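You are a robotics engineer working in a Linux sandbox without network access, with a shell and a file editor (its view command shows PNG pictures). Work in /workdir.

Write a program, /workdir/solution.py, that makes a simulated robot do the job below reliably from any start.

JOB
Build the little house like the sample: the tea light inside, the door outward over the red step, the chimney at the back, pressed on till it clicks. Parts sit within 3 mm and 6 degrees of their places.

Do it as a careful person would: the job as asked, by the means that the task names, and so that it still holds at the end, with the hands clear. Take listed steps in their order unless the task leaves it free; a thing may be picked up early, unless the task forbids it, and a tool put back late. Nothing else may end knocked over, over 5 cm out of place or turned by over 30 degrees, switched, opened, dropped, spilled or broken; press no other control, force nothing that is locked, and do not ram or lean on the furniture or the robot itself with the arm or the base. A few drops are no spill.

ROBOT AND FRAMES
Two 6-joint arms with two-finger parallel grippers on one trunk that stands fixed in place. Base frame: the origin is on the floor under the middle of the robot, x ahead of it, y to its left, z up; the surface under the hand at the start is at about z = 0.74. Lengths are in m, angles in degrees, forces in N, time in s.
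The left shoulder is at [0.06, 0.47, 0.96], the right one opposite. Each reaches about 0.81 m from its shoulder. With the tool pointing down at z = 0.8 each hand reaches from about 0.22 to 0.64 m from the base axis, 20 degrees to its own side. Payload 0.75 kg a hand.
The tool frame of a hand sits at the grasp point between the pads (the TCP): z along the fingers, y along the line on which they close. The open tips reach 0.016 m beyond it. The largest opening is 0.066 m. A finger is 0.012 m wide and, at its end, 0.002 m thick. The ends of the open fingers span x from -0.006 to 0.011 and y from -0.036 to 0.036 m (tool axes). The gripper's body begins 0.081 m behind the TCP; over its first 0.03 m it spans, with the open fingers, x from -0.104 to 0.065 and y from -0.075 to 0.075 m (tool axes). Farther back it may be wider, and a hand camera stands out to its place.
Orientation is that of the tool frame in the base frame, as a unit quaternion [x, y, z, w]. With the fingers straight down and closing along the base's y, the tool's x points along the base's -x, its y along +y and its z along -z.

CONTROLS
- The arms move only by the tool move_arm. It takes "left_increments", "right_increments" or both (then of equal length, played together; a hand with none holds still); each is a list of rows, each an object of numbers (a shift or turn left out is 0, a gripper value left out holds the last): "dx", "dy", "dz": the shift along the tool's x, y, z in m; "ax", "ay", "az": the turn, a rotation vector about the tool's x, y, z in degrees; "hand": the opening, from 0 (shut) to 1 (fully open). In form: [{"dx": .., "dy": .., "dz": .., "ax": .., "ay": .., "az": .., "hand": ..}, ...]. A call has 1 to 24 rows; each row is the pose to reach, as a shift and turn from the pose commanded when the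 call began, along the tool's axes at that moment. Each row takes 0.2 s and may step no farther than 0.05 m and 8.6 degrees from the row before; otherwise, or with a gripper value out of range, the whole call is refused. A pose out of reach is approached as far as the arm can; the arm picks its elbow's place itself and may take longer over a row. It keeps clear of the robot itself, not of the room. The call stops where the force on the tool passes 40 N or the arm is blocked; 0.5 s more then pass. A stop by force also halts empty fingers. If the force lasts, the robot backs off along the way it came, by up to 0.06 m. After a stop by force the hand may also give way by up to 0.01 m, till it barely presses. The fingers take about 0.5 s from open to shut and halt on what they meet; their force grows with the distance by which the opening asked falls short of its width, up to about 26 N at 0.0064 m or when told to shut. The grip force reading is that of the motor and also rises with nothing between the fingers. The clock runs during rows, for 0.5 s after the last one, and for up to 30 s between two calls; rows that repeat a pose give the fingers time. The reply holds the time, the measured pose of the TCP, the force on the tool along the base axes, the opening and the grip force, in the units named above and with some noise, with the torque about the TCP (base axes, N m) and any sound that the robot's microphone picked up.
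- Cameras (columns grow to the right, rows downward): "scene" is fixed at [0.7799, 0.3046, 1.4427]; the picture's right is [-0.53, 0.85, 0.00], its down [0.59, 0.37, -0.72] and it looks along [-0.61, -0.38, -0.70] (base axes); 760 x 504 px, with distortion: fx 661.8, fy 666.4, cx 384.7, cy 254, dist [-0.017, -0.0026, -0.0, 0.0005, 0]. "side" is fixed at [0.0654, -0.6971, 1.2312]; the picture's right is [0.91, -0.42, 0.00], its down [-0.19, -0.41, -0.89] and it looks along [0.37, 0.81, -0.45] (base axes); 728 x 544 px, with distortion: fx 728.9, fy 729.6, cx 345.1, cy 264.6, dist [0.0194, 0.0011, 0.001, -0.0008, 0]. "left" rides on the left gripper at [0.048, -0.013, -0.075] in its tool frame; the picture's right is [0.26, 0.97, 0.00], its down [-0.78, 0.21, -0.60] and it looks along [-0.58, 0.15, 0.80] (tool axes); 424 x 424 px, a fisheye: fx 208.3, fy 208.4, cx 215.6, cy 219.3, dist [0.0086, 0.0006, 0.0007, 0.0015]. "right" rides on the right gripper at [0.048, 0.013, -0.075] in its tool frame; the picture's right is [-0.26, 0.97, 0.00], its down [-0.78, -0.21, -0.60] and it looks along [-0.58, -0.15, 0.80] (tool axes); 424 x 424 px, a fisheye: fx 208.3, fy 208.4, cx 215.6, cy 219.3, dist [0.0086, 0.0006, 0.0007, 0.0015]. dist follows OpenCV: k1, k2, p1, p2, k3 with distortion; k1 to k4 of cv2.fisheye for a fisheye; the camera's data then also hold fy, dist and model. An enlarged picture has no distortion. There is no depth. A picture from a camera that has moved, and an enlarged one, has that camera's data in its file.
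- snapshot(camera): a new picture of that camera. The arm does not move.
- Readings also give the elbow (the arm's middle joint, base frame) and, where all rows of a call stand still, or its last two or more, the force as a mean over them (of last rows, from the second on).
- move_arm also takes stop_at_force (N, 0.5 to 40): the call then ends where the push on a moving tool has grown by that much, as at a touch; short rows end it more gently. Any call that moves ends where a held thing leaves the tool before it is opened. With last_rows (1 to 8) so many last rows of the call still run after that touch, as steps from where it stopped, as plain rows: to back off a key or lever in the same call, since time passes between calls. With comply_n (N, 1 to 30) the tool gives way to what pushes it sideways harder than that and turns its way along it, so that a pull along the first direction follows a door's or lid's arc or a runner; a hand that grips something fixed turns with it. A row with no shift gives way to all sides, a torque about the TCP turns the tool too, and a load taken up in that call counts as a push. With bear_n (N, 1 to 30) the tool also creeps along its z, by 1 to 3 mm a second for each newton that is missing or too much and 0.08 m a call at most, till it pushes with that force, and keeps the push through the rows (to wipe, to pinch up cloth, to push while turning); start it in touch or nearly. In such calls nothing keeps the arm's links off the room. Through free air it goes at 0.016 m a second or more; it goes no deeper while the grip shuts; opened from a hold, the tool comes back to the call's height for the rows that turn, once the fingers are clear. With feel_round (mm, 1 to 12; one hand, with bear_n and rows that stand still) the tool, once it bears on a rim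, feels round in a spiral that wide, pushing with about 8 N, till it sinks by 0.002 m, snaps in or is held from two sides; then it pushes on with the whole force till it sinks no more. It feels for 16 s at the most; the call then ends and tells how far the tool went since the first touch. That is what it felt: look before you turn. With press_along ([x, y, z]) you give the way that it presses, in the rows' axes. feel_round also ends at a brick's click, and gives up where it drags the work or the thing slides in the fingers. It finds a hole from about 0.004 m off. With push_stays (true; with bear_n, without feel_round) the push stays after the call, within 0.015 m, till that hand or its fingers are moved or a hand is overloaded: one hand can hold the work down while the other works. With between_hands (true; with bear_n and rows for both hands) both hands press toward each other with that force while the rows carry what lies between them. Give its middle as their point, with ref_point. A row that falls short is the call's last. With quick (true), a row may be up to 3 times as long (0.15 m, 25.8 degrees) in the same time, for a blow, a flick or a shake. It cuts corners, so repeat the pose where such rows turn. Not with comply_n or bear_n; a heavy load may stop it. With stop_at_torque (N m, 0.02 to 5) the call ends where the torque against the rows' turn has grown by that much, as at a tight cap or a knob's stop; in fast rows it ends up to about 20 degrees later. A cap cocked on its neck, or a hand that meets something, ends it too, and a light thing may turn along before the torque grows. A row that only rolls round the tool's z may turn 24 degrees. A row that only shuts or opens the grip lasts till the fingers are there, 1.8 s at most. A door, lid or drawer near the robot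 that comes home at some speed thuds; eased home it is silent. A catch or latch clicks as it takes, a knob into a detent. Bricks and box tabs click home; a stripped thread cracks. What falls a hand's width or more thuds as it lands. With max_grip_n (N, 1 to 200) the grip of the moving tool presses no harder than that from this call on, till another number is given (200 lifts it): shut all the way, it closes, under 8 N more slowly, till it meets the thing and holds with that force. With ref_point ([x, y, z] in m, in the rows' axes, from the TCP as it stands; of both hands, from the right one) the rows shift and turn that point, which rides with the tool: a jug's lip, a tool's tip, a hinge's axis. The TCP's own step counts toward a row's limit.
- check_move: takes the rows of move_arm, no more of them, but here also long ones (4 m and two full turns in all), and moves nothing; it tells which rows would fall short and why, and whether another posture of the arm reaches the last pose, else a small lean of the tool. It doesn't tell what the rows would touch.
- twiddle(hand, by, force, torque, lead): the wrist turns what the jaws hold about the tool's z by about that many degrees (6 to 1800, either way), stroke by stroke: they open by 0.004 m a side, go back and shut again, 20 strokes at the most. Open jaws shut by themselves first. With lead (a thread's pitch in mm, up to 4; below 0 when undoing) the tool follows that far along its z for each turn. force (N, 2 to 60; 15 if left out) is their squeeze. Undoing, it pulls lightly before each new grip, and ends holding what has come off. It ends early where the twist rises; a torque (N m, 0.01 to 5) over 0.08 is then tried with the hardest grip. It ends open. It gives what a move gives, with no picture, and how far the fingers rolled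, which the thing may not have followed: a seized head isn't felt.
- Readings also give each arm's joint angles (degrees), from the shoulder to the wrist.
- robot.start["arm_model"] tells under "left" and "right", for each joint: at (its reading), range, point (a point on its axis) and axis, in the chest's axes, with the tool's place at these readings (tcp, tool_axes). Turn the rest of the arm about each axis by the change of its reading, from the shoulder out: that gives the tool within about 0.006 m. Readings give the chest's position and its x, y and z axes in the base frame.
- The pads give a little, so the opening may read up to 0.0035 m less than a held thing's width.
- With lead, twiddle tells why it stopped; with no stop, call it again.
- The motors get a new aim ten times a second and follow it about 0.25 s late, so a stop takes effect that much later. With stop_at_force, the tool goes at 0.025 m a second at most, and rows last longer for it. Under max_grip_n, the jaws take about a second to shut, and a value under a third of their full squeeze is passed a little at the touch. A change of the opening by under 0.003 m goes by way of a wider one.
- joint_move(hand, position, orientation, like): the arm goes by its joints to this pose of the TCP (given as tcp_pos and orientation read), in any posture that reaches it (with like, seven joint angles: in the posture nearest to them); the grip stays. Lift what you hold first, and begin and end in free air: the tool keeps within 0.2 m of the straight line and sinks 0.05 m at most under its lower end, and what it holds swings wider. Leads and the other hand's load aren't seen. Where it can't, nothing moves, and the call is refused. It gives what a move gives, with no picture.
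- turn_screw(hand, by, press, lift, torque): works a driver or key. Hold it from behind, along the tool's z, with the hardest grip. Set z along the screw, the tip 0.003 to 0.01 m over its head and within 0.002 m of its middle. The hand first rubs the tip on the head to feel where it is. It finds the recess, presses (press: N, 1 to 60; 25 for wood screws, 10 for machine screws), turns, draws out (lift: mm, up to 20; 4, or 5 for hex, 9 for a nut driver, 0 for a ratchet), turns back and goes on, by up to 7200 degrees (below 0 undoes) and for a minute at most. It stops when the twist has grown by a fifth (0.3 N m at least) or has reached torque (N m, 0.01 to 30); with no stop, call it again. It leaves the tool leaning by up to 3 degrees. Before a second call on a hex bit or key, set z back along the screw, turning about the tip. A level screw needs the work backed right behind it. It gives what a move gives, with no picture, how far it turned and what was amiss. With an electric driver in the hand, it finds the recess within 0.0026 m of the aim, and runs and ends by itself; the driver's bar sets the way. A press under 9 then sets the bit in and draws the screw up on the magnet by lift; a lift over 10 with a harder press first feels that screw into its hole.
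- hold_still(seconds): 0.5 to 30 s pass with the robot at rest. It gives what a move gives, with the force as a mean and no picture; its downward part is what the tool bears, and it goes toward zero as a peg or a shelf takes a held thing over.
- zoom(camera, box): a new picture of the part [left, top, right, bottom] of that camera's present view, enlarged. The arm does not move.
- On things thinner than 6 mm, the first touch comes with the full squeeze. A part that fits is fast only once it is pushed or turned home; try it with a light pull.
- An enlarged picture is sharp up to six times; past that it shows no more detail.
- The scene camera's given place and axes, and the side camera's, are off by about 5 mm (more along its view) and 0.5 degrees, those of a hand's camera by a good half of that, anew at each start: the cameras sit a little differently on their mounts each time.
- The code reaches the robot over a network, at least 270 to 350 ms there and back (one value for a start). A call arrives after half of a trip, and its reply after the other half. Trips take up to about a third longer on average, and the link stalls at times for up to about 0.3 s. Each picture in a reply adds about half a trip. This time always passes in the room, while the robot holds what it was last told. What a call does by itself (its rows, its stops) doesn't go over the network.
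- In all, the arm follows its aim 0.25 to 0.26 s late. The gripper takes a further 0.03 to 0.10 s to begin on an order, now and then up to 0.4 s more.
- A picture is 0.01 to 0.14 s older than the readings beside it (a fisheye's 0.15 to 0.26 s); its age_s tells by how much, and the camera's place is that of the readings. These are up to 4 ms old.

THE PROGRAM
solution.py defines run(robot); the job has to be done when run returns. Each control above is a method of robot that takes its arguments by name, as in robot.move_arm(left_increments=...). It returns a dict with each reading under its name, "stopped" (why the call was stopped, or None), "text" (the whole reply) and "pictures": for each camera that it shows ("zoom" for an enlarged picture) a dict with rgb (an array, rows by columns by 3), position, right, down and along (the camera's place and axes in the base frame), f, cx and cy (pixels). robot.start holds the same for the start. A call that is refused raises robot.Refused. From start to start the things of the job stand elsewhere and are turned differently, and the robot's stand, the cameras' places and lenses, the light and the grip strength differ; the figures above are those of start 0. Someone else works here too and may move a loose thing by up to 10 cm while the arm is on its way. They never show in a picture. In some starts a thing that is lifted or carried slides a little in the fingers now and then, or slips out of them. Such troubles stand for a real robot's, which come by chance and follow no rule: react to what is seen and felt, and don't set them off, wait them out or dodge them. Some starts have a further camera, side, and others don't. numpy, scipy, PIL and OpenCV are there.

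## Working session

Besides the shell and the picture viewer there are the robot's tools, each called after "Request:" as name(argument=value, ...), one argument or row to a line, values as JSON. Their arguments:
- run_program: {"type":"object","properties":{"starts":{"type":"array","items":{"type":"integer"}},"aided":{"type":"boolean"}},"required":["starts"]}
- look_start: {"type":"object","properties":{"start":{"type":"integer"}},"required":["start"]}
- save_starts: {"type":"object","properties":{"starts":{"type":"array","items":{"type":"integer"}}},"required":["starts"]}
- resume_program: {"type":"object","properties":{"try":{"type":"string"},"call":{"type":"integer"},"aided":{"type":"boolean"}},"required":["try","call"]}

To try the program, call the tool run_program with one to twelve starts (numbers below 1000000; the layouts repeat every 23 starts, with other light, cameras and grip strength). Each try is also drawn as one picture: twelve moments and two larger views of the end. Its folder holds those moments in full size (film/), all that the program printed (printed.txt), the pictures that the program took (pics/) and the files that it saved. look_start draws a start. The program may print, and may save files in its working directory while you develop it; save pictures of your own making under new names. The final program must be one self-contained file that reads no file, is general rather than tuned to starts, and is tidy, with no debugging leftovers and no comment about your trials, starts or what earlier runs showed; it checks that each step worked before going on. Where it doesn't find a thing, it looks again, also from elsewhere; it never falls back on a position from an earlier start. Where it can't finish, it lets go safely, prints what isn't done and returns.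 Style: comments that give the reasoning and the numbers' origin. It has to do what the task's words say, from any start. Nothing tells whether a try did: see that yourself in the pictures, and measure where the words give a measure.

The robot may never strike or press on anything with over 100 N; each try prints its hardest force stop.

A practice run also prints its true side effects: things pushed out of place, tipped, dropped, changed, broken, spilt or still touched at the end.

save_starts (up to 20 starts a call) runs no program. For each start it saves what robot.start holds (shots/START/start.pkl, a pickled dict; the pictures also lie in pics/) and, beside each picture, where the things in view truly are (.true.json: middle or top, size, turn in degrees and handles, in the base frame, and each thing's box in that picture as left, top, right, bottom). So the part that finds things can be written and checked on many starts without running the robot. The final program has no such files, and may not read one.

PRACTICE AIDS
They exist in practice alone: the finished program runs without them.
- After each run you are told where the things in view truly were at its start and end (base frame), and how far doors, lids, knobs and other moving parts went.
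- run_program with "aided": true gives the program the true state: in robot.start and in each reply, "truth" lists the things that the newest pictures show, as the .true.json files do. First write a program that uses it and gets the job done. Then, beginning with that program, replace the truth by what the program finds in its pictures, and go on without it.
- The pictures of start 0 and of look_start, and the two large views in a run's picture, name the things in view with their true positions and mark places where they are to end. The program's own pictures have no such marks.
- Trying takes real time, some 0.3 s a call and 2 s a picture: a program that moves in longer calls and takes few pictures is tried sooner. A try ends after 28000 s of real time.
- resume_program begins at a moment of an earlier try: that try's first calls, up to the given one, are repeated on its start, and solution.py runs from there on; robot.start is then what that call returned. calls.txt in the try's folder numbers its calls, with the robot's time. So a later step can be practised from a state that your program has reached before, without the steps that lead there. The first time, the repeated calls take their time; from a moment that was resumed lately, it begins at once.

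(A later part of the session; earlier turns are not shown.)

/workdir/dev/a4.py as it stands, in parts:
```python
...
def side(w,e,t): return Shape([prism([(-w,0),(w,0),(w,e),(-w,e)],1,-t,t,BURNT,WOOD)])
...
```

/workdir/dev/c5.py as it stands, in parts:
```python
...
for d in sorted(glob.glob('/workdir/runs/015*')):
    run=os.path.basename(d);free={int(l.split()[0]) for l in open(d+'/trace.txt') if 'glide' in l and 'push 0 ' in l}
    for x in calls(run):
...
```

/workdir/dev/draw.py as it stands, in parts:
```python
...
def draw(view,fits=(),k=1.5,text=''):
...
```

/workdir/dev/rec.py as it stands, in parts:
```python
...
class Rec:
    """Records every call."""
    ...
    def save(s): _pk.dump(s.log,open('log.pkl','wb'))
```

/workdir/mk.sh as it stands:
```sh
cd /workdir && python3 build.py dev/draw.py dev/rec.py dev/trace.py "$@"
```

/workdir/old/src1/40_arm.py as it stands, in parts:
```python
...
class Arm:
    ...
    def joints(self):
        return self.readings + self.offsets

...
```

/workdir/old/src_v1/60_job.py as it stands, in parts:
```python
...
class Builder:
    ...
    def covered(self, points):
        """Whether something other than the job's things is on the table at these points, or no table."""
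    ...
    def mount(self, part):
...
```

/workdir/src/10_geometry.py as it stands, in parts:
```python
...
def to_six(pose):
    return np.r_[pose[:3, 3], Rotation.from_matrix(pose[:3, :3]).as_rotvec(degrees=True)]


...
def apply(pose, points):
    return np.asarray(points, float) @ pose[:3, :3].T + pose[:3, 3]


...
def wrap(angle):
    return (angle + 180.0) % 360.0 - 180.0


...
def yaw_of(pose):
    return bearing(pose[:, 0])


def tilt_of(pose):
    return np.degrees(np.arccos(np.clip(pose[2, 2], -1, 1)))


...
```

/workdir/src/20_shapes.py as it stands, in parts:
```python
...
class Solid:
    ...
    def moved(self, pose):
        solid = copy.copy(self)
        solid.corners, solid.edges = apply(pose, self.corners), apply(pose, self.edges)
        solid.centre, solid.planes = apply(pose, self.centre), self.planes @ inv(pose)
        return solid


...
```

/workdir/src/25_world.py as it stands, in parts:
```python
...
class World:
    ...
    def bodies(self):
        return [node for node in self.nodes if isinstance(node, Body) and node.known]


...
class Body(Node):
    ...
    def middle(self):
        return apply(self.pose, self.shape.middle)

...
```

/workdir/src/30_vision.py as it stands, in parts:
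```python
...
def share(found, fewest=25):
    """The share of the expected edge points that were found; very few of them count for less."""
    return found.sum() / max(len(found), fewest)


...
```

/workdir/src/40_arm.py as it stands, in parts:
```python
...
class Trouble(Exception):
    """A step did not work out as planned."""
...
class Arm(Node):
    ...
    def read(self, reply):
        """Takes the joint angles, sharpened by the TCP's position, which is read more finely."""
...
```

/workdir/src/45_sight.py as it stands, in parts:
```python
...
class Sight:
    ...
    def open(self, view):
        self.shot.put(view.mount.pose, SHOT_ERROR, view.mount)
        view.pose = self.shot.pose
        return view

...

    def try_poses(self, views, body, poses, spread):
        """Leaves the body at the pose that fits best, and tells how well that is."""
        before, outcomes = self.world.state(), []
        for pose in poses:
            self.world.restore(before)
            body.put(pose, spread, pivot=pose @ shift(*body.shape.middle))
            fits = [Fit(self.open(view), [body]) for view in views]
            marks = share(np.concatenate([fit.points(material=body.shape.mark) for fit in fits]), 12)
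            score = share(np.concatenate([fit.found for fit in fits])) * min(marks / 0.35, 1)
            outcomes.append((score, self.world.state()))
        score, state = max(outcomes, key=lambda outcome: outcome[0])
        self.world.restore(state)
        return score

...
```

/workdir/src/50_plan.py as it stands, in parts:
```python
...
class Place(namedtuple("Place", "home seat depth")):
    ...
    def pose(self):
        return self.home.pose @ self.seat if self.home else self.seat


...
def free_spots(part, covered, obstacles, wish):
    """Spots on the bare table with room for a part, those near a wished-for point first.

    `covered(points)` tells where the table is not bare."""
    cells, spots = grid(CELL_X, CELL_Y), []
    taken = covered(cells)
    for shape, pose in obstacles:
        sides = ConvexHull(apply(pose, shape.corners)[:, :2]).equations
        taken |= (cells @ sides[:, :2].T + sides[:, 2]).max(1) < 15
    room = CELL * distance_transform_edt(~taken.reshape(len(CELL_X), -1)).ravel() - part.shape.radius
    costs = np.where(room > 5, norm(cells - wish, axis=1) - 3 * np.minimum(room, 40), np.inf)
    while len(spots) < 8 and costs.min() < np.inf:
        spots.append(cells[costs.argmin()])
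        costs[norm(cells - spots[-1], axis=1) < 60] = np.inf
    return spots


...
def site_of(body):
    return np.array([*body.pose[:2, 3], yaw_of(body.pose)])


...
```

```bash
            if not self.sight.look([arm.side], thing.family()).get(thing, True):
                if not self.sight.look(self.sight.fixed, thing.family()).get(thing):
                    if thing.parent is None:
                        thing.lose()
                    raise Trouble(f"the {thing.name} is not where it was")
            arm.steer(back(distance), 1.5)
        arm.glide(back(0))
        if norm(apply(arm.pose, TIP) - apply(back(0), TIP)) > 1.3:
            arm.steer(back(0), 1.0, tries=2)
        if Grasps([grasp]).heights(thing.pose)[1] < 2.5:    # the table itself sets the height best
            arm.glide(back(0), push=1.0)
        arm.grip(0, grasp.force)
        self.unsettle(thing)
        if not -PADS_GIVE < arm.width - grasp.width < 2:
            raise Trouble(f"the fingers missed the {thing.name}")

    def pick(self, arm, part, grasp):
        self.take(arm, part, grasp)
        # The closing fingers centre and square the part; along the pads it stays where it was.
        tip, meant = arm.pose @ shift(*TIP), grasp.pose @ shift(*TIP)
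        offset = to_six(inv(tip) @ part.pose @ meant) * (1, 0, 1, 0, 1, 0)
        giver = part.parent if part.parent in self.arms else None
        part.put(tip @ from_six(offset) @ inv(meant), PINCHED, arm, tip)
        arm.held, arm.grasp, part.done, part.setbacks = part, grasp, False, 0
        if giver:
            giver.held = None
            giver.grip(giver.grasp.opening)
            self.withdraw(giver, 80)
        else:
            arm.glide(shift(z=LIFT) @ arm.goal_pose, 2.5)
        self.watch(arm)

    def watch(self, arm, place=None):
        """Measures the held part and the place where it is to go, in the same pictures."""
        part, home = arm.held, place and place.home
        focus = np.vstack([part.corners, apply(place.pose, grid((-45, 45), (-35, 35), [0]))]) if home else None
        groups = [home.family(), part.stack()] if home else [part.stack()]
        for doubt in (PINCHED / 2, SLIPPED):
            part.loosen(doubt, arm.pose @ shift(*TIP))
            verdicts = self.sight.look([arm.side, *self.sight.fixed], *groups, focus=focus)
            if not verdicts.get(home, True):
                raise Trouble(f"the {home.name} is not where it was")
            if verdicts.get(part, True):
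                return
        raise Trouble(f"the {part.name} does not sit in the fingers as it did")

    def put(self, arm, place):
        """Lowers the held part on to its place and into it."""
        part, depth = arm.held, place.depth
        corners = apply(place.pose, part.shape.corners)
        foot = apply(inv(place.pose), [*apply(place.pose, part.shape.middle)[:2], corners[:, 2].min()])

        def over(height):
            return shift(z=height) @ place.pose @ inv(part.local)

        def miss():
            return apply(part.pose, foot) - apply(place.pose, foot)

        if not part.is_at(Place(None, shift(z=miss()[2]) @ place.pose, 0), 8, 10):
            # A gable comes down outside the side walls and then moves in against them.
            outward = 12 * unit((place.pose - self.base.pose)[:3, 3] * (1, 1, 0))
            self.travel(arm, shift(*outward * (part in self.gables and place.home is self.base)) @ over(depth + 16))
            self.look_round(arm)
        self.watch(arm, place)
        for _ in range(5):
            arm.steer(over(depth + 5), 1.3, apply(part.local, foot))
            self.watch(arm, place)
            if not depth:
                # Nothing guides the roof along its ridge, so it must come down right.
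                arm.glide(over(0), 1.0, 0.3)
                if not place.home or miss()[2] < 2 and abs(miss() @ place.pose[:3, 1]) < 0.9:
                    return
                continue
            # The bevels guide a part in from 1.3 mm off. If it lands on the rim, slide it over.
            aside = np.zeros(3)
            for _ in range(4):
                arm.glide(shift(*aside) @ over(depth - 1), 1.0, 2.0)
                if miss()[2] < depth - 2:
                    for push in (2.5, 4, 6):
                        arm.glide(over(0), 1.0, push)
                        if miss()[2] < 1.5 or part is self.chimney and self.clicked:
                            return
                    break
                aside -= miss() * (1, 1, 0)
            self.unsettle(place.home)
        raise Trouble(f"the {part.name} does not go in")

    def press(self, arm, place):
        """Presses the chimney on till it clicks. The roof then goes with the hand and tilts the
        gables, so it is brought back to the middle before the fingers open."""
        for push in (5, 8, 12, 16):
            if not self.clicked:
                arm.glide(arm.goal_pose, push=push)
        for _ in range(5):
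            self.unsettle(self.roof)
            self.sight.look([arm.side, *self.sight.fixed], self.base.stack())
            off = self.roof.local[1, 3]
            if abs(off) < 1:
                break
            arm.glide(shift(*-off * place.pose[:3, :3] @ place.seat[1, :3]) @ arm.goal_pose, push=1.0)

    def release(self, arm, home):
        part, arm.held = arm.held, None
        part.put(part.pose, LET_GO, home)
        part.upset = tilt_of(part.pose) > 20
        arm.grip(arm.grasp.opening)
        self.withdraw(arm, 45)
        self.unsettle(part)
        if not self.sight.look([arm.side, *self.sight.fixed], part.family()).get(part):
            self.inspect(part.family(), [part])

    @staticmethod
    def withdraw(arm, distance):
        arm.glide(arm.goal_pose @ shift(z=-LIFT), 2.5)
        arm.move(arm.goal_pose @ shift(z=LIFT - distance))

    def deliver(self, arm, place):
        if arm.held is self.chimney:
            self.link.heard = ""
        self.put(arm, place)
        if place.home is self.roof:
            self.press(arm, place)
        self.release(arm, place.home)

    def transfer(self, part, grasps, targets):
        """Takes a part to one of these places, if an arm can do that with one of these grasps."""
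        plan = plan_transfer(self.arms, part, grasps, part.pose, targets)
        if plan:
            self.pick(plan.arm, part, plan.grasp)
            self.deliver(plan.arm, plan.place)
        return bool(plan)

    def hand_over(self, part, targets):
        """Like `transfer`, but one arm lifts the part and the other takes it from its fingers."""
        plans = plan_handover(self.arms, part, targets)
        if plans:
            (giver, give, meeting), (taker, take, place) = plans
            self.pick(giver, part, give)
            self.travel(giver, meeting.pose @ inv(part.local))
            self.watch(giver)
            self.pick(taker, part, take)
            self.deliver(taker, place)
        return bool(plans)

    def upright_rests(self, part, wish):
        return part.vacant(part.slots) if part.slots else rests(part, self.spots_for(part, wish), np.eye(4))

    def set_down(self, arm):
        """Lowers the held part, as it hangs, on to a free spot and lets it go there."""
        part = arm.held
        posture = shift(*-part.pose[:3, 3]) @ part.pose
        place = plan_put(arm, rests(part, self.spots_for(part, MIDDLE), posture))
        if not place:
            raise Trouble(f"there is no room to put the {part.name} down")
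        self.travel(arm, shift(z=LIFT) @ place.pose @ inv(part.local))
        arm.glide(place.pose @ inv(part.local), push=0.5)
        self.release(arm, None)

    def slide_base(self, site):
        base = self.base
        arm, grasp, way = plan_slide(self.arms, base, site, obstacles_of(self.world, *base.stack()))
        self.take(arm, base, grasp)
        arm.follow([arm.inverse(pose @ grasp.pose) for pose in [*way, way[-1]]])
        arm.glide(way[-1] @ grasp.pose)
        arm.relax()
        reached = arm.pose @ inv(grasp.pose)
        base.put(on_table(*reached[:2, 3], yaw_of(reached)), 3 * NUDGED)
        arm.grip(grasp.opening)
        self.withdraw(arm, APPROACH)
        if not self.sight.look([arm.side], base.stack()).get(base):
            raise Trouble("the base is not where it was slid to")

    def recover(self):
        """After a trouble: lets go of what is pinched but not held, and gets into free air."""
        for arm in sorted(self.arms, key=lambda arm: bool(arm.held)):
            if arm.held:
                arm.glide(shift(z=LIFT) @ arm.goal_pose, 2.5)
            elif not is_clear(hand_at(arm.pose, arm.width), obstacles_of(self.world), 15):
                arm.grip(arm.width + 8)
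                self.withdraw(arm, APPROACH)
            arm.find_aim()


# ----------------------------------------------------------------------------------------------
# The job.
# ----------------------------------------------------------------------------------------------

class Builder(Handler):
    """Decides from what it sees what is to be done next, so it can go on after any mishap."""

    def __init__(self, robot):
        super().__init__(robot)
        self.base_moves = 0

    def unfinished(self):
        """The parts that are not in place. A part must at first be well within the job's 3 mm and
        6 degrees, to allow for the error of the measure."""
        for part in self.parts:
            limits = (2.8, 5.5) if part.done or part.attempts > 2 else (2.0, 4.0)
            part.done = (part.known and any(part.parent is seat.home and part.is_at(seat, *limits) for seat in part.seats)
                         and (part is not self.chimney or self.clicked))
        return [part for part in self.parts if not part.done]

    def measure_house(self):
        house = self.base.stack()
        self.unsettle(self.base)
        for camera in self.cameras(np.vstack([wall.corners for wall in self.walls]), 2):
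            self.sight.look([camera], house)

    def move_base(self, parts):
        """Makes one move towards a site from which these parts can be mounted, if that is needed."""
        base, arms = self.base, self.arms
        if self.base_moves > 7 or all_in_reach(arms, base, base.pose, parts):
            return False
        others = [thing for thing in things_of(self.world) if thing.parent is None and thing not in (base, *parts)]
        site = plan_site(arms, base, parts, others, self.covered)
        if site is None:
            return False
        self.base_moves += 1
        way = [Placed(BASE, pose) for pose in on_table(*np.linspace(site_of(base), site, 6).T)]
        for part in parts:
            if part.parent is None and in_the_way(site_of(base), site[None], part)[0]:
                return any(self.transfer(part, part.grasps, rests(part, [spot], np.eye(4)))
                           for spot in self.spots_for(part, part.middle[:2], way))
        self.slide_base(site)
        return True

    def advance(self, part):
        """Takes a part to its seat or, if no arm can, into a position from which that is easier."""
        part.attempts += 1
        if self.transfer(part, part.grasps, part.seats):
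            return
        upright = self.upright_rests(part, MIDDLE)
        handy = [place for place in upright if plan_transfer(self.arms, part, part.grasps, place.pose, part.seats)]
        if part.upset:
            handy = handy or upright
        if not (self.transfer(part, part.grasps, handy)
                or self.transfer(part, part.rescues, part.seats) or self.transfer(part, part.rescues, handy)
                or self.hand_over(part, part.seats) or self.hand_over(part, handy[::5] if not part.slots else handy)
                or any(self.transfer(part, part.rescues, rests(part, [spot], turn("x", 90), turn("x", -90)))
                       for spot in self.spots_for(part, MIDDLE))):
            raise Trouble(f"no arm can bring the {part.name} to its place")

    def resume(self, arm, to_seat):
        """Goes on with a part that is still held after a trouble; the more often, the more humbly."""
        part = arm.held
        part.setbacks += 1
        place = (to_seat and part.setbacks < 2 and plan_put(arm, part.seats)
                 or part.setbacks < 3 and plan_put(arm, self.upright_rests(part, MIDDLE)))
        if place:
            self.deliver(arm, place)
        else:
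            self.set_down(arm)

    def step(self):
        """Does the next thing that is needed; tells whether there was one."""
        if self.door.own_shape is not DOOR_GABLE:
            self.survey()
        self.review()
        if self.unfinished()[:1] in ([], [self.roof]) and not any(arm.held for arm in self.arms):
            self.measure_house()
        todo = self.unfinished()
        if not todo:
            return False
        part = todo[0]
        for arm in self.arms:
            if arm.held:
                self.resume(arm, arm.held is part)
                return True
        if self.roof.parent is self.base and part not in (self.roof, self.chimney):
            if not self.transfer(self.roof, self.roof.grasps, self.upright_rests(self.roof, MIDDLE)):
                raise Trouble("the roof cannot be taken off again")
            return True
        if part is self.light and not part.upset and self.transfer(part, part.grasps, part.seats):
            return True
        # The base is gripped by its slots, so it can be moved only while they are empty.
        if not part.upset and not any(wall.parent is self.base for wall in self.walls):
            if self.move_base([other for other in todo if not other.upset]):
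                return True
        self.advance(part)
        return True

    def build(self):
        troubles, shaken = [], False
        for _ in range(50):     # a smooth run takes about a dozen steps
            try:
                if shaken:
                    self.recover()
                shaken = False
                if not self.step():
                    return
            except Trouble as trouble:
                print(f"Trouble: {trouble}.")
                troubles, shaken = troubles + [str(trouble)], True
                if troubles.count(str(trouble)) > 3:
                    return

    def leave(self):
        """Puts down what is still held and takes the hands clear."""
        for arm in self.arms * 4:
            try:
                if arm.held:
                    self.recover()
                    self.resume(arm, False)
                self.park(arm)
            except Trouble as trouble:
                print(f"Trouble: {trouble}.")


def run(robot):
    builder = Builder(robot)
    builder.build()
    builder.leave()
    unfinished = [part.name for part in builder.unfinished()]
    print(f"Not done; not in place: {', '.join(unfinished)}." if unfinished else "The house is built.")
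EOF
python3 - <<'EOF'
def sub(f,a,b,n=1):
    s=open(f).read();assert s.count(a)>=1,(f,a);open(f,'w').write(s.replace(a,b) if n==0 else s.replace(a,b,n))
import os;os.chdir('/workdir')
sub('src/10_geometry.py','import lru_cache','import lru_cache, partial')
sub('src/10_geometry.py','''def about(point, rotation):
    """A rotation, or an array of them, about this point."""
    return shift(*point) @ rotation @ shift(*np.negative(point))


''','')
f='src/50_plan.py'
sub(f,'def places(home, seats, angles, depth):','def places(home, depth, angles, *seats):')
sub(f,'''MIDDLE = ''','''APPROACH = 60.0     # the hand first stops this far back from a grasp, to look
MIDDLE = ''')
sub(f,'''    def off(self, place):
        """How far the part is from a place: (mm, degrees)."""
        relative = inv(place.pose) @ self.pose
        return (norm(apply(relative, self.shape.middle) - self.shape.middle),
                tilt_of(relative) if self.is_round else norm(to_six(relative)[3:]))
''','''    def is_at(self, place, distance, angle):
        relative = inv(place.pose) @ self.pose
        return (norm(apply(relative, self.shape.middle) - self.shape.middle) < distance
                and (tilt_of(relative) if self.is_round else norm(to_six(relative)[3:])) < angle)
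''')
sub(f,'''range(0, 360, 20))]
''','''range(0, 360, 20))]
        self.local, self.done = on_table(*MIDDLE), False
        self.attempts = self.setbacks = 0   # tries to mount it, and troubles since it was picked up
''')
sub(f,'''        palm, *fingers = hand_at(self.pose @ grasp.pose, grasp.opening)
        near, far = clearance(fingers, self.obstacles, 6), clearance([palm], self.obstacles, 15)
        shut = hand_at(grasp.pose, grasp.width + 2.5)
        if near < 0.3 or far < 4 or clearance(shut, self.part.shapes_at(np.eye(4)), 1) < 0:
            return np.inf
''','''        near, far = 6, 15   # the gaps that the fingers and the palm would like to have
        for back in (0, APPROACH / 2, APPROACH):
            palm, *fingers = hand_at(self.pose @ grasp.pose @ shift(z=-back), grasp.opening)
            near, far = clearance(fingers, self.obstacles, near), clearance([palm], self.obstacles, far)
            if near < 0.3 or far < 4:
                return np.inf
        if clearance(hand_at(grasp.pose, grasp.width + 2.5), self.part.shapes_at(np.eye(4)), 1) < 0:
            return np.inf
''')
sub(f,'''def plan_way(arm, goal, obstacles, opening):
    """Joint goals that go straight up, over and straight down: the lowest such way that is clear."""
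    def clear(pose):
        load = arm.held.shapes_at(pose @ arm.held.local) if arm.held else []
        return is_clear(hand_at(pose, opening) + load, obstacles, 20)

''','''def loaded_hand(arm, pose, opening):
    return hand_at(pose, opening) + (arm.held.shapes_at(pose @ arm.held.local) if arm.held else [])


def plan_way(arm, goal, obstacles, opening):
    """Joint goals that go straight up, over and straight down: the lowest such way that is clear."""
''')
sub(f,'all(clear(arm.forward(joints)) for joints','all(is_clear(loaded_hand(arm, arm.forward(joints), opening), obstacles, 20) for joints')
sub(f,'def viewpoints(arms, points, obstacles, count):','def viewpoints(arms, points, count):')
sub(f,'''    centre, options, chosen = np.mean(points, axis=0), [], []
''','''    centre, obstacles, options, chosen = points.mean(0), obstacles_of(arms[0].world), [], []
''')
sub(f,'is_clear(hand_at(pose, OPENING), obstacles_of(arm.world), 35)','is_clear(loaded_hand(arm, pose, OPENING), obstacles, 35)')
sub(f,'''def rests(part, spots, tilts):
    """Places for a part on these spots of the table, tipped by these angles, facing any way."""
    postures = [turn("x", tilt) @ shift(*-part.shape.middle) for tilt in tilts]
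''','''def rests(part, spots, *tilts):
    """Places for a part on these spots of the table, tipped in one of these ways, facing any way."""
    postures = [tilt @ shift(*-part.shape.middle) for tilt in tilts]
''')
f='src/45_sight.py'
sub(f,'grid((-6, -2, 2, 6), [-3.6], range(8, 40, 4))','DOOR_POINTS')
sub('src/20_shapes.py','BASE = Shape','''DOOR_POINTS = grid((-6, -2, 2, 6), [-3.6], range(8, 40, 4))
BASE = Shape''')
EOF
cat > dev/b4.py <<'EOF'
exec(open('/workdir/dev/dv.py').read())
def scene(n):
    class R: start=start(n)
    B=Builder(R);L=layout(n)
    m={'house base':B.base,'battery tea light':B.light,'house roof':B.roof,'chimney':B.chimney,'finished house':B.sample}
    H=[t for t in L if t['name']=='parts holder' and t['centre'][1]>-.3][0];B.holder.put(true_pose(H),EXACT);B.holder.regain()
    B.door.shape=B.door.own_shape=DOOR_GABLE
    for t in L:
        if t['name'] in m: m[t['name']].put(true_pose(t),EXACT);m[t['name']].regain()
    card=[t for t in L if t['name']=='sample card'][0];c=np.array(card['centre'])*1000
    X,Y=np.meshgrid(CELL_X,CELL_Y,indexing='ij');bad=(X<c[0]-100)|((abs(X-c[0])<20)&(abs(Y-c[1])<42))
    B.sight.votes=np.array([~bad,bad]).astype(int)
    B.o=o=[]
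    def pick(a,p,g):
        for x in B.arms: x.held=None
        a.held=p;a.grasp=g;o.append(p.name[:3]+':'+a.side[0]+'%.0f'%(180-tilt_of(p.pose@g.pose))+('' if g.force<100 else '/w%.0f c%.1f'%(g.width,g.cost)))
    def deliver(a,pl):
        p=a.held;p.put(pl.pose,EXACT,pl.home);a.held=None;p.upset=tilt_of(p.pose)>20
        if pl.home is not p.seats[0].home or a.grasp.force>100: o.append('->%s%s lean%.0f'%(pl.home and pl.home.name or '',to_six(pl.pose)[:2].round(),180-tilt_of(pl.pose@a.grasp.pose))+' LYING'*int(p.upset))
    def slide(site):
        a,g,way=plan_slide(B.arms,B.base,site,obstacles_of(B.world,*B.base.stack()));s0=site_of(B.base);B.base.put(way[-1],EXACT);o.append('slide:%s%s%s%s'%(a.side[0],lean(g),(site-s0).round().astype(int),'' if norm(way[-1]-on_table(*site))<.01 else 'PART'))
    B.slide_base=slide;B.pick=pick;B.deliver=deliver
    B.review=B.measure_house=B.park=B.watch=B.recover=lambda *a:0
    B.travel=lambda *a:o.append('HANDOVER')
    return B
lean=lambda g:'%.0f'%(180-tilt_of(g.pose))
if __name__=='__main__':
  for n in map(int,sys.argv[1:]):
    B=scene(n);t0=time.time();B.build()
    print(n,'%.0fs'%(time.time()-t0),*B.o,[p.name for p in B.unfinished()] or '',flush=True)
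EOF
(timeout 550 python3 dev/b4.py 0 1 2 3 4 5 6 7 8 9 10 11 > /tmp/a.txt 2>&1 & timeout 550 python3 dev/b4.py 12 13 14 15 16 17 18 19 20 21 22 > /tmp/b.txt 2>&1; wait); cat /tmp/a.txt /tmp/b.txt | sed 's/  */ /g'
```

```text
0 6s tea:r10 slide:r10[-30 100 -10] sid:l25 sid:l25 doo:l25 win:l10 roo:r20 chi:r35 chi:r10 chi:r10 chi:r10 chi:r10 chi:r10 chi:r10 chi:r10 chi:r10 chi:r10 chi:r10 chi:r10 chi:r10 chi:r10 chi:r10 chi:r10 chi:r10 chi:r10 chi:r10 chi:r10 chi:r10 chi:r10 chi:r10 chi:r10 chi:r10 chi:r10 chi:r10 chi:r10 chi:r10 chi:r10 chi:r10 chi:r10 chi:r10 chi:r10 chi:r10 chi:r10 chi:r10 chi:r10 chi:r10 chi:r10 chi:r10 chi:r10 chi:r10 ['chimney']
1 28s tea:r0 chi:r0 ->[ 230. -125.] lean0 slide:r0[-120 30 60] sid:r25 sid:l25 doo:l15 win:l20 roo:r0 chi:r20 chi:r0 chi:r0 chi:r0 chi:r0 chi:r0 chi:r0 chi:r0 chi:r0 chi:r0 chi:r0 chi:r0 chi:r0 chi:r0 chi:r0 chi:r0 chi:r0 chi:r0 chi:r0 chi:r0 chi:r0 chi:r0 chi:r0 chi:r0 chi:r0 chi:r0 chi:r0 chi:r0 chi:r0 chi:r0 chi:r0 chi:r0 chi:r0 chi:r0 chi:r0 chi:r0 chi:r0 chi:r0 chi:r0 chi:r0 chi:r0 chi:r0 ['chimney']
2 77s tea:r15 roo:r5 ->[ 410. -235.] lean5 chi:r0 ->[ 345. -145.] lean0 slide:r15[-200 90 -50] sid:l25 sid:l25 doo:l20 win:l15 roo:r5 chi:r15 chi:r5 chi:r5 chi:r5 chi:r5 chi:r5 chi:r5 chi:r5 chi:r5 chi:r5 chi:r5 chi:r5 chi:r5 chi:r5 chi:r5 chi:r5 chi:r5 chi:r5 chi:r5 chi:r5 chi:r5 chi:r5 chi:r5 chi:r5 chi:r5 chi:r5 chi:r5 chi:r5 chi:r5 chi:r5 chi:r5 chi:r5 chi:r5 chi:r5 chi:r5 chi:r5 chi:r5 chi:r5 chi:r5 chi:r5 chi:r5 ['chimney']
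3 5s tea:l15 slide:r15[-50 40 -20] sid:l25 sid:l15 doo:l25 win:l10 roo:r20 chi:l5 chi:l5 chi:l5 chi:l5 chi:l5 chi:l5 chi:l5 chi:l5 chi:l5 chi:l5 chi:l5 chi:l5 chi:l5 chi:l5 chi:l5 chi:l5 chi:l5 chi:l5 chi:l5 chi:l5 chi:l5 chi:l5 chi:l5 chi:l5 chi:l5 chi:l5 chi:l5 chi:l5 chi:l5 chi:l5 chi:l5 chi:l5 chi:l5 chi:l5 chi:l5 chi:l5 chi:l5 chi:l5 chi:l5 chi:l5 chi:l5 chi:l5 chi:l5 ['chimney']
4 7s tea:r0 slide:r0[-50 150 0] sid:r25 sid:l25 doo:r10 win:l25 roo:r0 chi:r5 chi:r5 chi:r5 chi:r5 chi:r5 chi:r5 chi:r5 chi:r5 chi:r5 chi:r5 chi:r5 chi:r5 chi:r5 chi:r5 chi:r5 chi:r5 chi:r5 chi:r5 chi:r5 chi:r5 chi:r5 chi:r5 chi:r5 chi:r5 chi:r5 chi:r5 chi:r5 chi:r5 chi:r5 chi:r5 chi:r5 chi:r5 chi:r5 chi:r5 chi:r5 chi:r5 chi:r5 chi:r5 chi:r5 chi:r5 chi:r5 chi:r5 chi:r5 ['chimney']
5 4s tea:r5 slide:r10[-80 40 -10] sid:l25 sid:l15 doo:l20 win:l10 roo:r10 chi:l0 chi:l0 chi:l0 chi:l0 chi:l0 chi:l0 chi:l0 chi:l0 chi:l0 chi:l0 chi:l0 chi:l0 chi:l0 chi:l0 chi:l0 chi:l0 chi:l0 chi:l0 chi:l0 chi:l0 chi:l0 chi:l0 chi:l0 chi:l0 chi:l0 chi:l0 chi:l0 chi:l0 chi:l0 chi:l0 chi:l0 chi:l0 chi:l0 chi:l0 chi:l0 chi:l0 chi:l0 chi:l0 chi:l0 chi:l0 chi:l0 chi:l0 chi:l0 ['chimney']
6 3s tea:r0 sid:r15 sid:r25 doo:r10 win:r35 roo:r0 chi:r0 chi:r0 chi:r0 chi:r0 chi:r0 chi:r0 chi:r0 chi:r0 chi:r0 chi:r0 chi:r0 chi:r0 chi:r0 chi:r0 chi:r0 chi:r0 chi:r0 chi:r0 chi:r0 chi:r0 chi:r0 chi:r0 chi:r0 chi:r0 chi:r0 chi:r0 chi:r0 chi:r0 chi:r0 chi:r0 chi:r0 chi:r0 chi:r0 chi:r0 chi:r0 chi:r0 chi:r0 chi:r0 chi:r0 chi:r0 chi:r0 chi:r0 chi:r0 chi:r0 ['chimney']
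7 4s tea:r15 slide:r20[-100 20 0] sid:l25 sid:l15 doo:l10 win:l10 roo:r10 chi:l25 chi:l10 chi:l10 chi:l10 chi:l10 chi:l10 chi:l10 chi:l10 chi:l10 chi:l10 chi:l10 chi:l10 chi:l10 chi:l10 chi:l10 chi:l10 chi:l10 chi:l10 chi:l10 chi:l10 chi:l10 chi:l10 chi:l10 chi:l10 chi:l10 chi:l10 chi:l10 chi:l10 chi:l10 chi:l10 chi:l10 chi:l10 chi:l10 chi:l10 chi:l10 chi:l10 chi:l10 chi:l10 chi:l10 chi:l10 chi:l10 chi:l10 chi:l10 ['chimney']
8 2s tea:r10 sid:l15 sid:l20 doo:l15 win:l35 roo:r20 chi:r15 chi:r10 chi:r10 chi:r10 chi:r10 chi:r10 chi:r10 chi:r10 chi:r10 chi:r10 chi:r10 chi:r10 chi:r10 chi:r10 chi:r10 chi:r10 chi:r10 chi:r10 chi:r10 chi:r10 chi:r10 chi:r10 chi:r10 chi:r10 chi:r10 chi:r10 chi:r10 chi:r10 chi:r10 chi:r10 chi:r10 chi:r10 chi:r10 chi:r10 chi:r10 chi:r10 chi:r10 chi:r10 chi:r10 chi:r10 chi:r10 chi:r10 chi:r10 chi:r10 ['chimney']
9 3s tea:r15 slide:r20[-170 80 0] sid:l25 sid:l25 doo:l10 win:l20 roo:r10 chi:r5 chi:r5 chi:r5 chi:r5 chi:r5 chi:r5 chi:r5 chi:r5 chi:r5 chi:r5 chi:r5 chi:r5 chi:r5 chi:r5 chi:r5 chi:r5 chi:r5 chi:r5 chi:r5 chi:r5 chi:r5 chi:r5 chi:r5 chi:r5 chi:r5 chi:r5 chi:r5 chi:r5 chi:r5 chi:r5 chi:r5 chi:r5 chi:r5 chi:r5 chi:r5 chi:r5 chi:r5 chi:r5 chi:r5 chi:r5 chi:r5 chi:r5 chi:r5 ['chimney']
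10 3s tea:r15 slide:r15[-200 60 -30] sid:l25 sid:l25 doo:l25 win:l10 roo:r5 chi:r15 chi:r5 chi:r5 chi:r5 chi:r5 chi:r5 chi:r5 chi:r5 chi:r5 chi:r5 chi:r5 chi:r5 chi:r5 chi:r5 chi:r5 chi:r5 chi:r5 chi:r5 chi:r5 chi:r5 chi:r5 chi:r5 chi:r5 chi:r5 chi:r5 chi:r5 chi:r5 chi:r5 chi:r5 chi:r5 chi:r5 chi:r5 chi:r5 chi:r5 chi:r5 chi:r5 chi:r5 chi:r5 chi:r5 chi:r5 chi:r5 chi:r5 chi:r5 ['chimney']
11 7s tea:r0 slide:r0[-80 80 20] sid:r15 sid:l25 doo:l30 win:l20 roo:r0 chi:l25 chi:r0 chi:r0 chi:r0 chi:r0 chi:r0 chi:r0 chi:r0 chi:r0 chi:r0 chi:r0 chi:r0 chi:r0 chi:r0 chi:r0 chi:r0 chi:r0 chi:r0 chi:r0 chi:r0 chi:r0 chi:r0 chi:r0 chi:r0 chi:r0 chi:r0 chi:r0 chi:r0 chi:r0 chi:r0 chi:r0 chi:r0 chi:r0 chi:r0 chi:r0 chi:r0 chi:r0 chi:r0 chi:r0 chi:r0 chi:r0 chi:r0 chi:r0 ['chimney']
12 5s tea:r0 slide:r5[-80 0 0] sid:l25 sid:l25 doo:l10 win:l10 roo:r5 chi:r5 chi:r5 chi:r5 chi:r5 chi:r5 chi:r5 chi:r5 chi:r5 chi:r5 chi:r5 chi:r5 chi:r5 chi:r5 chi:r5 chi:r5 chi:r5 chi:r5 chi:r5 chi:r5 chi:r5 chi:r5 chi:r5 chi:r5 chi:r5 chi:r5 chi:r5 chi:r5 chi:r5 chi:r5 chi:r5 chi:r5 chi:r5 chi:r5 chi:r5 chi:r5 chi:r5 chi:r5 chi:r5 chi:r5 chi:r5 chi:r5 chi:r5 chi:r5 ['chimney']
13 4s tea:r15 slide:r15[-70 20 -30] sid:l30 sid:l15 doo:l15 win:l25 roo:r10 chi:l35 chi:r15 chi:r15 chi:r15 chi:r15 chi:r15 chi:r15 chi:r15 chi:r15 chi:r15 chi:r15 chi:r15 chi:r15 chi:r15 chi:r15 chi:r15 chi:r15 chi:r15 chi:r15 chi:r15 chi:r15 chi:r15 chi:r15 chi:r15 chi:r15 chi:r15 chi:r15 chi:r15 chi:r15 chi:r15 chi:r15 chi:r15 chi:r15 chi:r15 chi:r15 chi:r15 chi:r15 chi:r15 chi:r15 chi:r15 chi:r15 chi:r15 chi:r15 ['chimney']
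14 5s tea:l5 slide:l10[-60 -10 0] sid:l25 sid:l25 doo:l10 win:l10 roo:r10 chi:r15 chi:r5 chi:r5 chi:r5 chi:r5 chi:r5 chi:r5 chi:r5 chi:r5 chi:r5 chi:r5 chi:r5 chi:r5 chi:r5 chi:r5 chi:r5 chi:r5 chi:r5 chi:r5 chi:r5 chi:r5 chi:r5 chi:r5 chi:r5 chi:r5 chi:r5 chi:r5 chi:r5 chi:r5 chi:r5 chi:r5 chi:r5 chi:r5 chi:r5 chi:r5 chi:r5 chi:r5 chi:r5 chi:r5 chi:r5 chi:r5 chi:r5 chi:r5 ['chimney']
15 7s tea:r0 slide:r0[-30 10 0] sid:r25 sid:l25 doo:l15 win:l20 roo:r0 chi:r0 chi:r0 chi:r0 chi:r0 chi:r0 chi:r0 chi:r0 chi:r0 chi:r0 chi:r0 chi:r0 chi:r0 chi:r0 chi:r0 chi:r0 chi:r0 chi:r0 chi:r0 chi:r0 chi:r0 chi:r0 chi:r0 chi:r0 chi:r0 chi:r0 chi:r0 chi:r0 chi:r0 chi:r0 chi:r0 chi:r0 chi:r0 chi:r0 chi:r0 chi:r0 chi:r0 chi:r0 chi:r0 chi:r0 chi:r0 chi:r0 chi:r0 chi:r0 ['chimney']
16 3s tea:r5 sid:r25 sid:l15 doo:l10 win:l25 roo:r15 chi:r20 chi:r15 chi:r15 chi:r15 chi:r15 chi:r15 chi:r15 chi:r15 chi:r15 chi:r15 chi:r15 chi:r15 chi:r15 chi:r15 chi:r15 chi:r15 chi:r15 chi:r15 chi:r15 chi:r15 chi:r15 chi:r15 chi:r15 chi:r15 chi:r15 chi:r15 chi:r15 chi:r15 chi:r15 chi:r15 chi:r15 chi:r15 chi:r15 chi:r15 chi:r15 chi:r15 chi:r15 chi:r15 chi:r15 chi:r15 chi:r15 chi:r15 chi:r15 chi:r15 ['chimney']
17 5s tea:r10 chi:r0 ->[ 360. -135.] lean0 slide:r10[-160 100 -70] sid:r30 sid:l25 doo:l20 win:l15 roo:r5 chi:r15 chi:r10 chi:r10 chi:r10 chi:r10 chi:r10 chi:r10 chi:r10 chi:r10 chi:r10 chi:r10 chi:r10 chi:r10 chi:r10 chi:r10 chi:r10 chi:r10 chi:r10 chi:r10 chi:r10 chi:r10 chi:r10 chi:r10 chi:r10 chi:r10 chi:r10 chi:r10 chi:r10 chi:r10 chi:r10 chi:r10 chi:r10 chi:r10 chi:r10 chi:r10 chi:r10 chi:r10 chi:r10 chi:r10 chi:r10 chi:r10 chi:r10 ['chimney']
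18 3s tea:r0 sid:r15 sid:r25 doo:r10 win:r35 roo:r5 chi:r5 chi:r0 chi:r0 chi:r0 chi:r0 chi:r0 chi:r0 chi:r0 chi:r0 chi:r0 chi:r0 chi:r0 chi:r0 chi:r0 chi:r0 chi:r0 chi:r0 chi:r0 chi:r0 chi:r0 chi:r0 chi:r0 chi:r0 chi:r0 chi:r0 chi:r0 chi:r0 chi:r0 chi:r0 chi:r0 chi:r0 chi:r0 chi:r0 chi:r0 chi:r0 chi:r0 chi:r0 chi:r0 chi:r0 chi:r0 chi:r0 chi:r0 chi:r0 chi:r0 ['chimney']
19 7s tea:r5 slide:r5[-100 80 -10] sid:l25 sid:l15 doo:l10 win:l10 roo:r10 chi:l10 chi:l5 chi:l5 chi:l5 chi:l5 chi:l5 chi:l5 chi:l5 chi:l5 chi:l5 chi:l5 chi:l5 chi:l5 chi:l5 chi:l5 chi:l5 chi:l5 chi:l5 chi:l5 chi:l5 chi:l5 chi:l5 chi:l5 chi:l5 chi:l5 chi:l5 chi:l5 chi:l5 chi:l5 chi:l5 chi:l5 chi:l5 chi:l5 chi:l5 chi:l5 chi:l5 chi:l5 chi:l5 chi:l5 chi:l5 chi:l5 chi:l5 chi:l5 ['chimney']
20 2s tea:r15 slide:r20[-210 30 0] sid:r25 sid:l25 doo:l20 win:l35 roo:r0 chi:r0 chi:r0 chi:r0 chi:r0 chi:r0 chi:r0 chi:r0 chi:r0 chi:r0 chi:r0 chi:r0 chi:r0 chi:r0 chi:r0 chi:r0 chi:r0 chi:r0 chi:r0 chi:r0 chi:r0 chi:r0 chi:r0 chi:r0 chi:r0 chi:r0 chi:r0 chi:r0 chi:r0 chi:r0 chi:r0 chi:r0 chi:r0 chi:r0 chi:r0 chi:r0 chi:r0 chi:r0 chi:r0 chi:r0 chi:r0 chi:r0 chi:r0 chi:r0 ['chimney']
21 6s tea:r0 sid:r25 sid:r25 doo:r15 win:r30 roo:r5 chi:r10 chi:r0 chi:r0 chi:r0 chi:r0 chi:r0 chi:r0 chi:r0 chi:r0 chi:r0 chi:r0 chi:r0 chi:r0 chi:r0 chi:r0 chi:r0 chi:r0 chi:r0 chi:r0 chi:r0 chi:r0 chi:r0 chi:r0 chi:r0 chi:r0 chi:r0 chi:r0 chi:r0 chi:r0 chi:r0 chi:r0 chi:r0 chi:r0 chi:r0 chi:r0 chi:r0 chi:r0 chi:r0 chi:r0 chi:r0 chi:r0 chi:r0 chi:r0 chi:r0 ['chimney']
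22 6s tea:r0 slide:r0[-70 10 -10] sid:r25 sid:l25 doo:r25 win:l25 roo:r5 chi:r0 chi:r0 chi:r0 chi:r0 chi:r0 chi:r0 chi:r0 chi:r0 chi:r0 chi:r0 chi:r0 chi:r0 chi:r0 chi:r0 chi:r0 chi:r0 chi:r0 chi:r0 chi:r0 chi:r0 chi:r0 chi:r0 chi:r0 chi:r0 chi:r0 chi:r0 chi:r0 chi:r0 chi:r0 chi:r0 chi:r0 chi:r0 chi:r0 chi:r0 chi:r0 chi:r0 chi:r0 chi:r0 chi:r0 chi:r0 chi:r0 chi:r0 chi:r0 ['chimney']
```

```bash
cd /workdir && python3 - <<'EOF'
def sub(f,a,b,n=1):
    s=open(f).read();assert s.count(a)>=1,(f,a);open(f,'w').write(s.replace(a,b) if n==0 else s.replace(a,b,n))
sub('dev/b4.py',"        p=a.held;p.put","        B.link.heard+='snap'*(pl.home is B.roof);p=a.held;p.put")
sub('dev/b4.py',"*B.o,","*B.o[:16],")
sub('src/50_plan.py','''    taken = covered(cells)
''','''    taken = binary_dilation(covered(cells).reshape(len(CELL_X), -1), iterations=3).ravel()
''')
sub('src/60_job.py','''        part.attempts += 1
''','''        part.attempts += 1
        if part.attempts > 10:
            raise Trouble(f"the {part.name} does not stay in place")
''')
EOF
cat > dev/trace.py <<'EOF'
# development wrapper: logs what the program does into trace.txt and overlays into oNNN.jpg
import os as _os
_run=run;_T={'depth':0,'fits':[],'out':None,'truth':{}}
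def _p(*a):
    r=_T['robot'];print('%4d %4.0f'%(len(r.log)-1,_T.get('t',0)),'  '*_T['depth'],*a,file=_T['out'],flush=True)
def _nm(x): return getattr(x,'name',None) or getattr(x,'side',None) or ('G(lean %.0f hd %.0f tip %s w%.0f)'%(180-tilt_of(x.pose),wrap(yaw_of(x.pose)+180),apply(x.pose,TIP).round(),x.width) if isinstance(x,Grasp) else 'P(%s %s)'%(_nm(x.home),x.pose[:3,3].round()) if isinstance(x,Place) else x.round(1) if isinstance(x,np.ndarray) and x.ndim==1 else ','.join(b.name for b in x) if type(x) is list and x and isinstance(x[0],Body) else '')
def _off(p): return min((to_six(inv(q.pose)@p.pose) for q in p.seats),key=norm).round(1)
def _step(cls,n):
    f=getattr(cls,n)
    def g(s,*a,**k):
        _T['b']=s;_p(n.upper(),*[_nm(x) for x in a]);_T['depth']+=1;p=a[0].held if n=='deliver' else None
        try: r=f(s,*a,**k)
        except Trouble as e:
            if not getattr(e,'told',0): e.told=1;_p('TROUBLE',e);print('@%d'%(len(_T['robot'].log)-1),end=' ')
            raise
        finally: _T['depth']-=1
        if n=='deliver': _p('=>',p.name,_off(p))
        if n=='measure_house': _p('=>',*[_off(p) for p in s.parts if p.parent])
        if n=='survey': _p('cal',*[(x.side[0],x.joints.local) for x in s.arms])
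        if n=='slide_base': _p('=>',site_of(s.base))
        if n in('hunt','find'):
            for p in (a if n=='hunt' else a[0] if len(a[0])<4 else []): _p('=>',p.name,p.middle.round(1),'tilt %.0f yaw %.0f'%(tilt_of(p.pose),yaw_of(p.pose)),_truth(p))
        return r
    setattr(cls,n,g)
def _truth(p):
    for n,k,o in _T['robot'].log[::-1][:12]:
        t=[(np.array(t['centre'])*1000,t['tilt'],t['yaw']) for t in o.get('truth',[]) if p.name in t['name']]
        if t: return 'TRUE %s tilt %s yaw %s'%min(t,key=lambda t:norm(t[0]-p.middle))
    return ''
for _n in 'survey find hunt inspect take pick put press release deliver slide_base recover find_door measure_house resume set_down advance leave drag'.split():
    if hasattr(Builder,_n): _step(Builder,_n)
def _wrap(cls,n,after):
    f=getattr(cls,n)
    def g(s,*a,**k):
        r=f(s,*a,**k);after(s,r,*a,**k);return r
    setattr(cls,n,g)
def _glide(s,r,pose,*a,**k):
    pt=s.held.local[:3,3] if s.held else TIP
    _p('glide',(apply(s.pose,pt)-apply(pose,pt)).round(1),'push %g'%(a[1] if len(a)>1 else k.get('push',0)),'w %.1f'%s.width,'z %.1f'%(apply(pose,pt)[2]-740))
_wrap(Arm,'glide',_glide)
_wrap(Arm,'read',lambda s,r,reply:_T.update(t=reply['time_s']))
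_fi=Fit.__init__
def _fit(s,view,bodies,*a,**k):
    b=bodies[0];r0=inv(view.pose)@b.pose;_fi(s,view,bodies,*a,**k);s.moved=to_six(inv(r0)@inv(view.pose)@b.pose);_T['fits'].append(s)
Fit.__init__=_fit
def _save(view,fits,t): cv2.imwrite('o%03d.jpg'%view.call,draw(view,fits,1.5,'%d '%view.call+t)[...,::-1],[1,92])
def _match(s,r,view,*groups,**k):
    fits=_T['fits'];_T['fits']=[]
    t=['%s%s %.2f/%d %s'%(f.play.bodies[0].name,'+'*(len(f.play.bodies)>1),share(f.found),len(f.found),f.moved.round(1) if len(fits)<3 else '') for f in fits]
    miss=[b.name for b in r if not r[b]]
    _p('see',view.cam+('*' if view.lens else ''),' | '.join(t),'MISS '+','.join(miss) if miss else '');_save(view,fits,'\n'.join(x.split('[')[0] for x in t))
_wrap(Sight,'match',_match)
def _try(s,r,views,body,*a,**k):
    fits=_T['fits'];_T['fits']=[];n=len(views);sets=[fits[i:i+n] for i in range(0,len(fits),n)];sc=[share(np.concatenate([f.found for f in x])) for x in sets]
    _p('try',views[0].cam,body.name,'%.2f'%r,to_six(body.pose).round(),np.round(sc,2) if n>1 else '',[v.call for v in views] if n>1 else '')
    for v,f in zip(views,sets[int(np.argmax(sc))]): _save(v,[f],body.name)
_wrap(Sight,'try_poses',_try)
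def _pic(s,r,cam,*a,**k):
    if r: r.call=len(_T['robot'].log)-1;r.cam=cam
_wrap(Sight,'picture',_pic)
_SHAPES=[BASE,HOLDER,HOUSE,SIDE_WALL,DOOR_GABLE,WINDOW_GABLE,ROOF,CHIMNEY,TEA_LIGHT,PALM,LIMB,*FINGERS]
_lp=likely_poses
def likely_poses(views,shape,centre,reach,count):
    t0=_tm.time();r=_lp(views,shape,centre,reach,count);log=_T['robot'].log
    _p('likely',apply(r[0],shape.middle).round(),'tilt %.0f'%tilt_of(r[0]),'%.0fs'%(_tm.time()-t0),[v.call for v in views])
    if shape in _SHAPES and all(o.shape in _SHAPES for v in views for o in v.others):
        _pk.dump(dict(shape=_SHAPES.index(shape),centre=centre,reach=reach,count=count,views=[(log[v.call][2],v.mount.pose,[(_SHAPES.index(o.shape),o.pose) for o in v.others]) for v in views]),open('hunt%03d.pkl'%(len(log)-1),'wb'))
    return r
def run(robot):
    _T['robot']=robot=Rec(robot);_T['out']=open('trace.txt','w')
    try: _run(robot)
    except Exception: _p(_tb.format_exc());print(_tb.format_exc()[-400:])
    finally: robot.save()
EOF
sh mk.sh && python3 -m pyflakes solution.py 2>/dev/null | head
```

```text
(no output)
```

Request:
run_program(
  starts=[6,10],
  aided=true,
)

```text
start 6: the program ran to its end; ended at 739 s after 352 calls; force stops 0; side effects: none; picture: runs/019_start6/film.png
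truly, at the start (base frame, m): house base middle [0.467, -0.264, 0.754], turned -115.0 degrees; battery tea light middle [0.369, -0.127, 0.758], turned -102.0 degrees; door gable middle [0.355, -0.005, 0.801], turned -7.0 degrees; window gable middle [0.365, 0.071, 0.801], turned -7.0 degrees; side wall middle [0.36, 0.033, 0.782], turned -7.0 degrees; side wall middle [0.35, -0.042, 0.782], turned -7.0 degrees; house roof middle [0.313, -0.347, 0.777], turned -93.0 degrees; chimney middle [0.293, -0.147, 0.752], turned 177.0 degrees; parts holder middle [0.358, 0.014, 0.748], turned -97.0 degrees; finished house middle [0.457, -0.504, 0.823], turned -70.0 degrees; sample card middle [0.299, -0.465, 0.752], turned -90.0 degrees; blue rag middle [0.589, 0.066, 0.743], its own corners [[0.507, 0.136, 0.743], [0.519, -0.011, 0.743], [0.665, -0.003, 0.746], [0.654, 0.144, 0.743]], 100% lying open; staff middle [0.425, -0.687, 0.817], turned -90.0 degrees; toy drum middle [0.34, -0.7, 0.752], turned -90.0 degrees; hat bobble middle [0.28, -0.7, 0.749], turned -90.0 degrees; nutcracker arm middle [0.425, -0.735, 0.78], turned -90.0 degrees
truly, at the end (base frame, m): house base middle [0.476, -0.105, 0.754], turned -37.0 degrees; battery tea light middle [0.476, -0.106, 0.776], turned -50.0 degrees; door gable middle [0.457, -0.131, 0.811], turned -37.0 degrees; window gable middle [0.495, -0.08, 0.811], turned -37.0 degrees; side wall middle [0.448, -0.085, 0.792], turned 53.0 degrees; side wall middle [0.504, -0.127, 0.792], turned 53.0 degrees; house roof middle [0.476, -0.106, 0.855], turned -37.0 degrees; chimney middle [0.493, -0.083, 0.894], turned 166.0 degrees; sample card middle [0.299, -0.465, 0.752], turned -90.0 degrees; finished house middle [0.457,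 -0.504, 0.823], turned -70.0 degrees; staff middle [0.425, -0.687, 0.817], turned -90.0 degrees; hat bobble middle [0.28, -0.7, 0.749], turned -90.0 degrees; toy drum middle [0.34, -0.7, 0.752], turned -90.0 degrees; nutcracker arm middle [0.425, -0.735, 0.78], turned -90.0 degrees
The house is built.

start 10: the program ran to its end; ended at 984 s after 460 calls; force stops 0; side effects: none; picture: runs/019_start10/film.png
truly, at the start (base frame, m): house base middle [0.572, -0.103, 0.754], turned 18.0 degrees; battery tea light middle [0.408, -0.064, 0.758], turned -39.0 degrees; door gable middle [0.489, 0.079, 0.801], turned 9.0 degrees; window gable middle [0.477, 0.154, 0.801], turned 9.0 degrees; side wall middle [0.483, 0.117, 0.782], turned 9.0 degrees; side wall middle [0.495, 0.042, 0.782], turned 9.0 degrees; house roof middle [0.428, -0.229, 0.777], turned -89.0 degrees; chimney middle [0.361, -0.15, 0.752], turned -88.0 degrees; parts holder middle [0.486, 0.098, 0.748], turned -81.0 degrees; sample card middle [0.399, -0.365, 0.752], turned -90.0 degrees; finished house middle [0.546, -0.402, 0.823], turned -70.0 degrees; blue rag middle [0.689, 0.166, 0.743], its own corners [[0.607, 0.236, 0.743], [0.619, 0.089, 0.743], [0.765, 0.097, 0.746], [0.754, 0.244, 0.743]], 100% lying open
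truly, at the end (base frame, m): house base middle [0.408, -0.049, 0.754], turned -13.0 degrees; battery tea light middle [0.408, -0.05, 0.776], turned -53.0 degrees; door gable middle [0.4, -0.081, 0.811], turned -13.0 degrees; window gable middle [0.416, -0.016, 0.811], turned -13.0 degrees; side wall middle [0.374, -0.042, 0.792], turned -104.0 degrees; side wall middle [0.442, -0.058, 0.792], turned -103.0 degrees; house roof middle [0.408, -0.051, 0.856], turned -14.0 degrees; chimney middle [0.414, -0.024, 0.894], turned -160.0 degrees; sample card middle [0.399, -0.365, 0.752], turned -90.0 degrees; staff middle [0.525, -0.587, 0.817], turned -90.0 degrees; hat bobble middle [0.38, -0.6, 0.749], turned -90.0 degrees; finished house middle [0.546, -0.402, 0.823], turned -70.0 degrees; toy drum middle [0.44, -0.6, 0.752], turned -90.0 degrees; nutcracker body middle [0.415, -0.7, 0.778], turned -100.0 degrees; nutcracker arm middle [0.525, -0.635, 0.78], turned -90.0 degrees; parts holder middle [0.525, -0.635, 0.754], turned -90.0 degrees
@49 Trouble: the tea light is not where it was.
@306 Trouble: the roof slipped out of the fingers.
The house is built.
```

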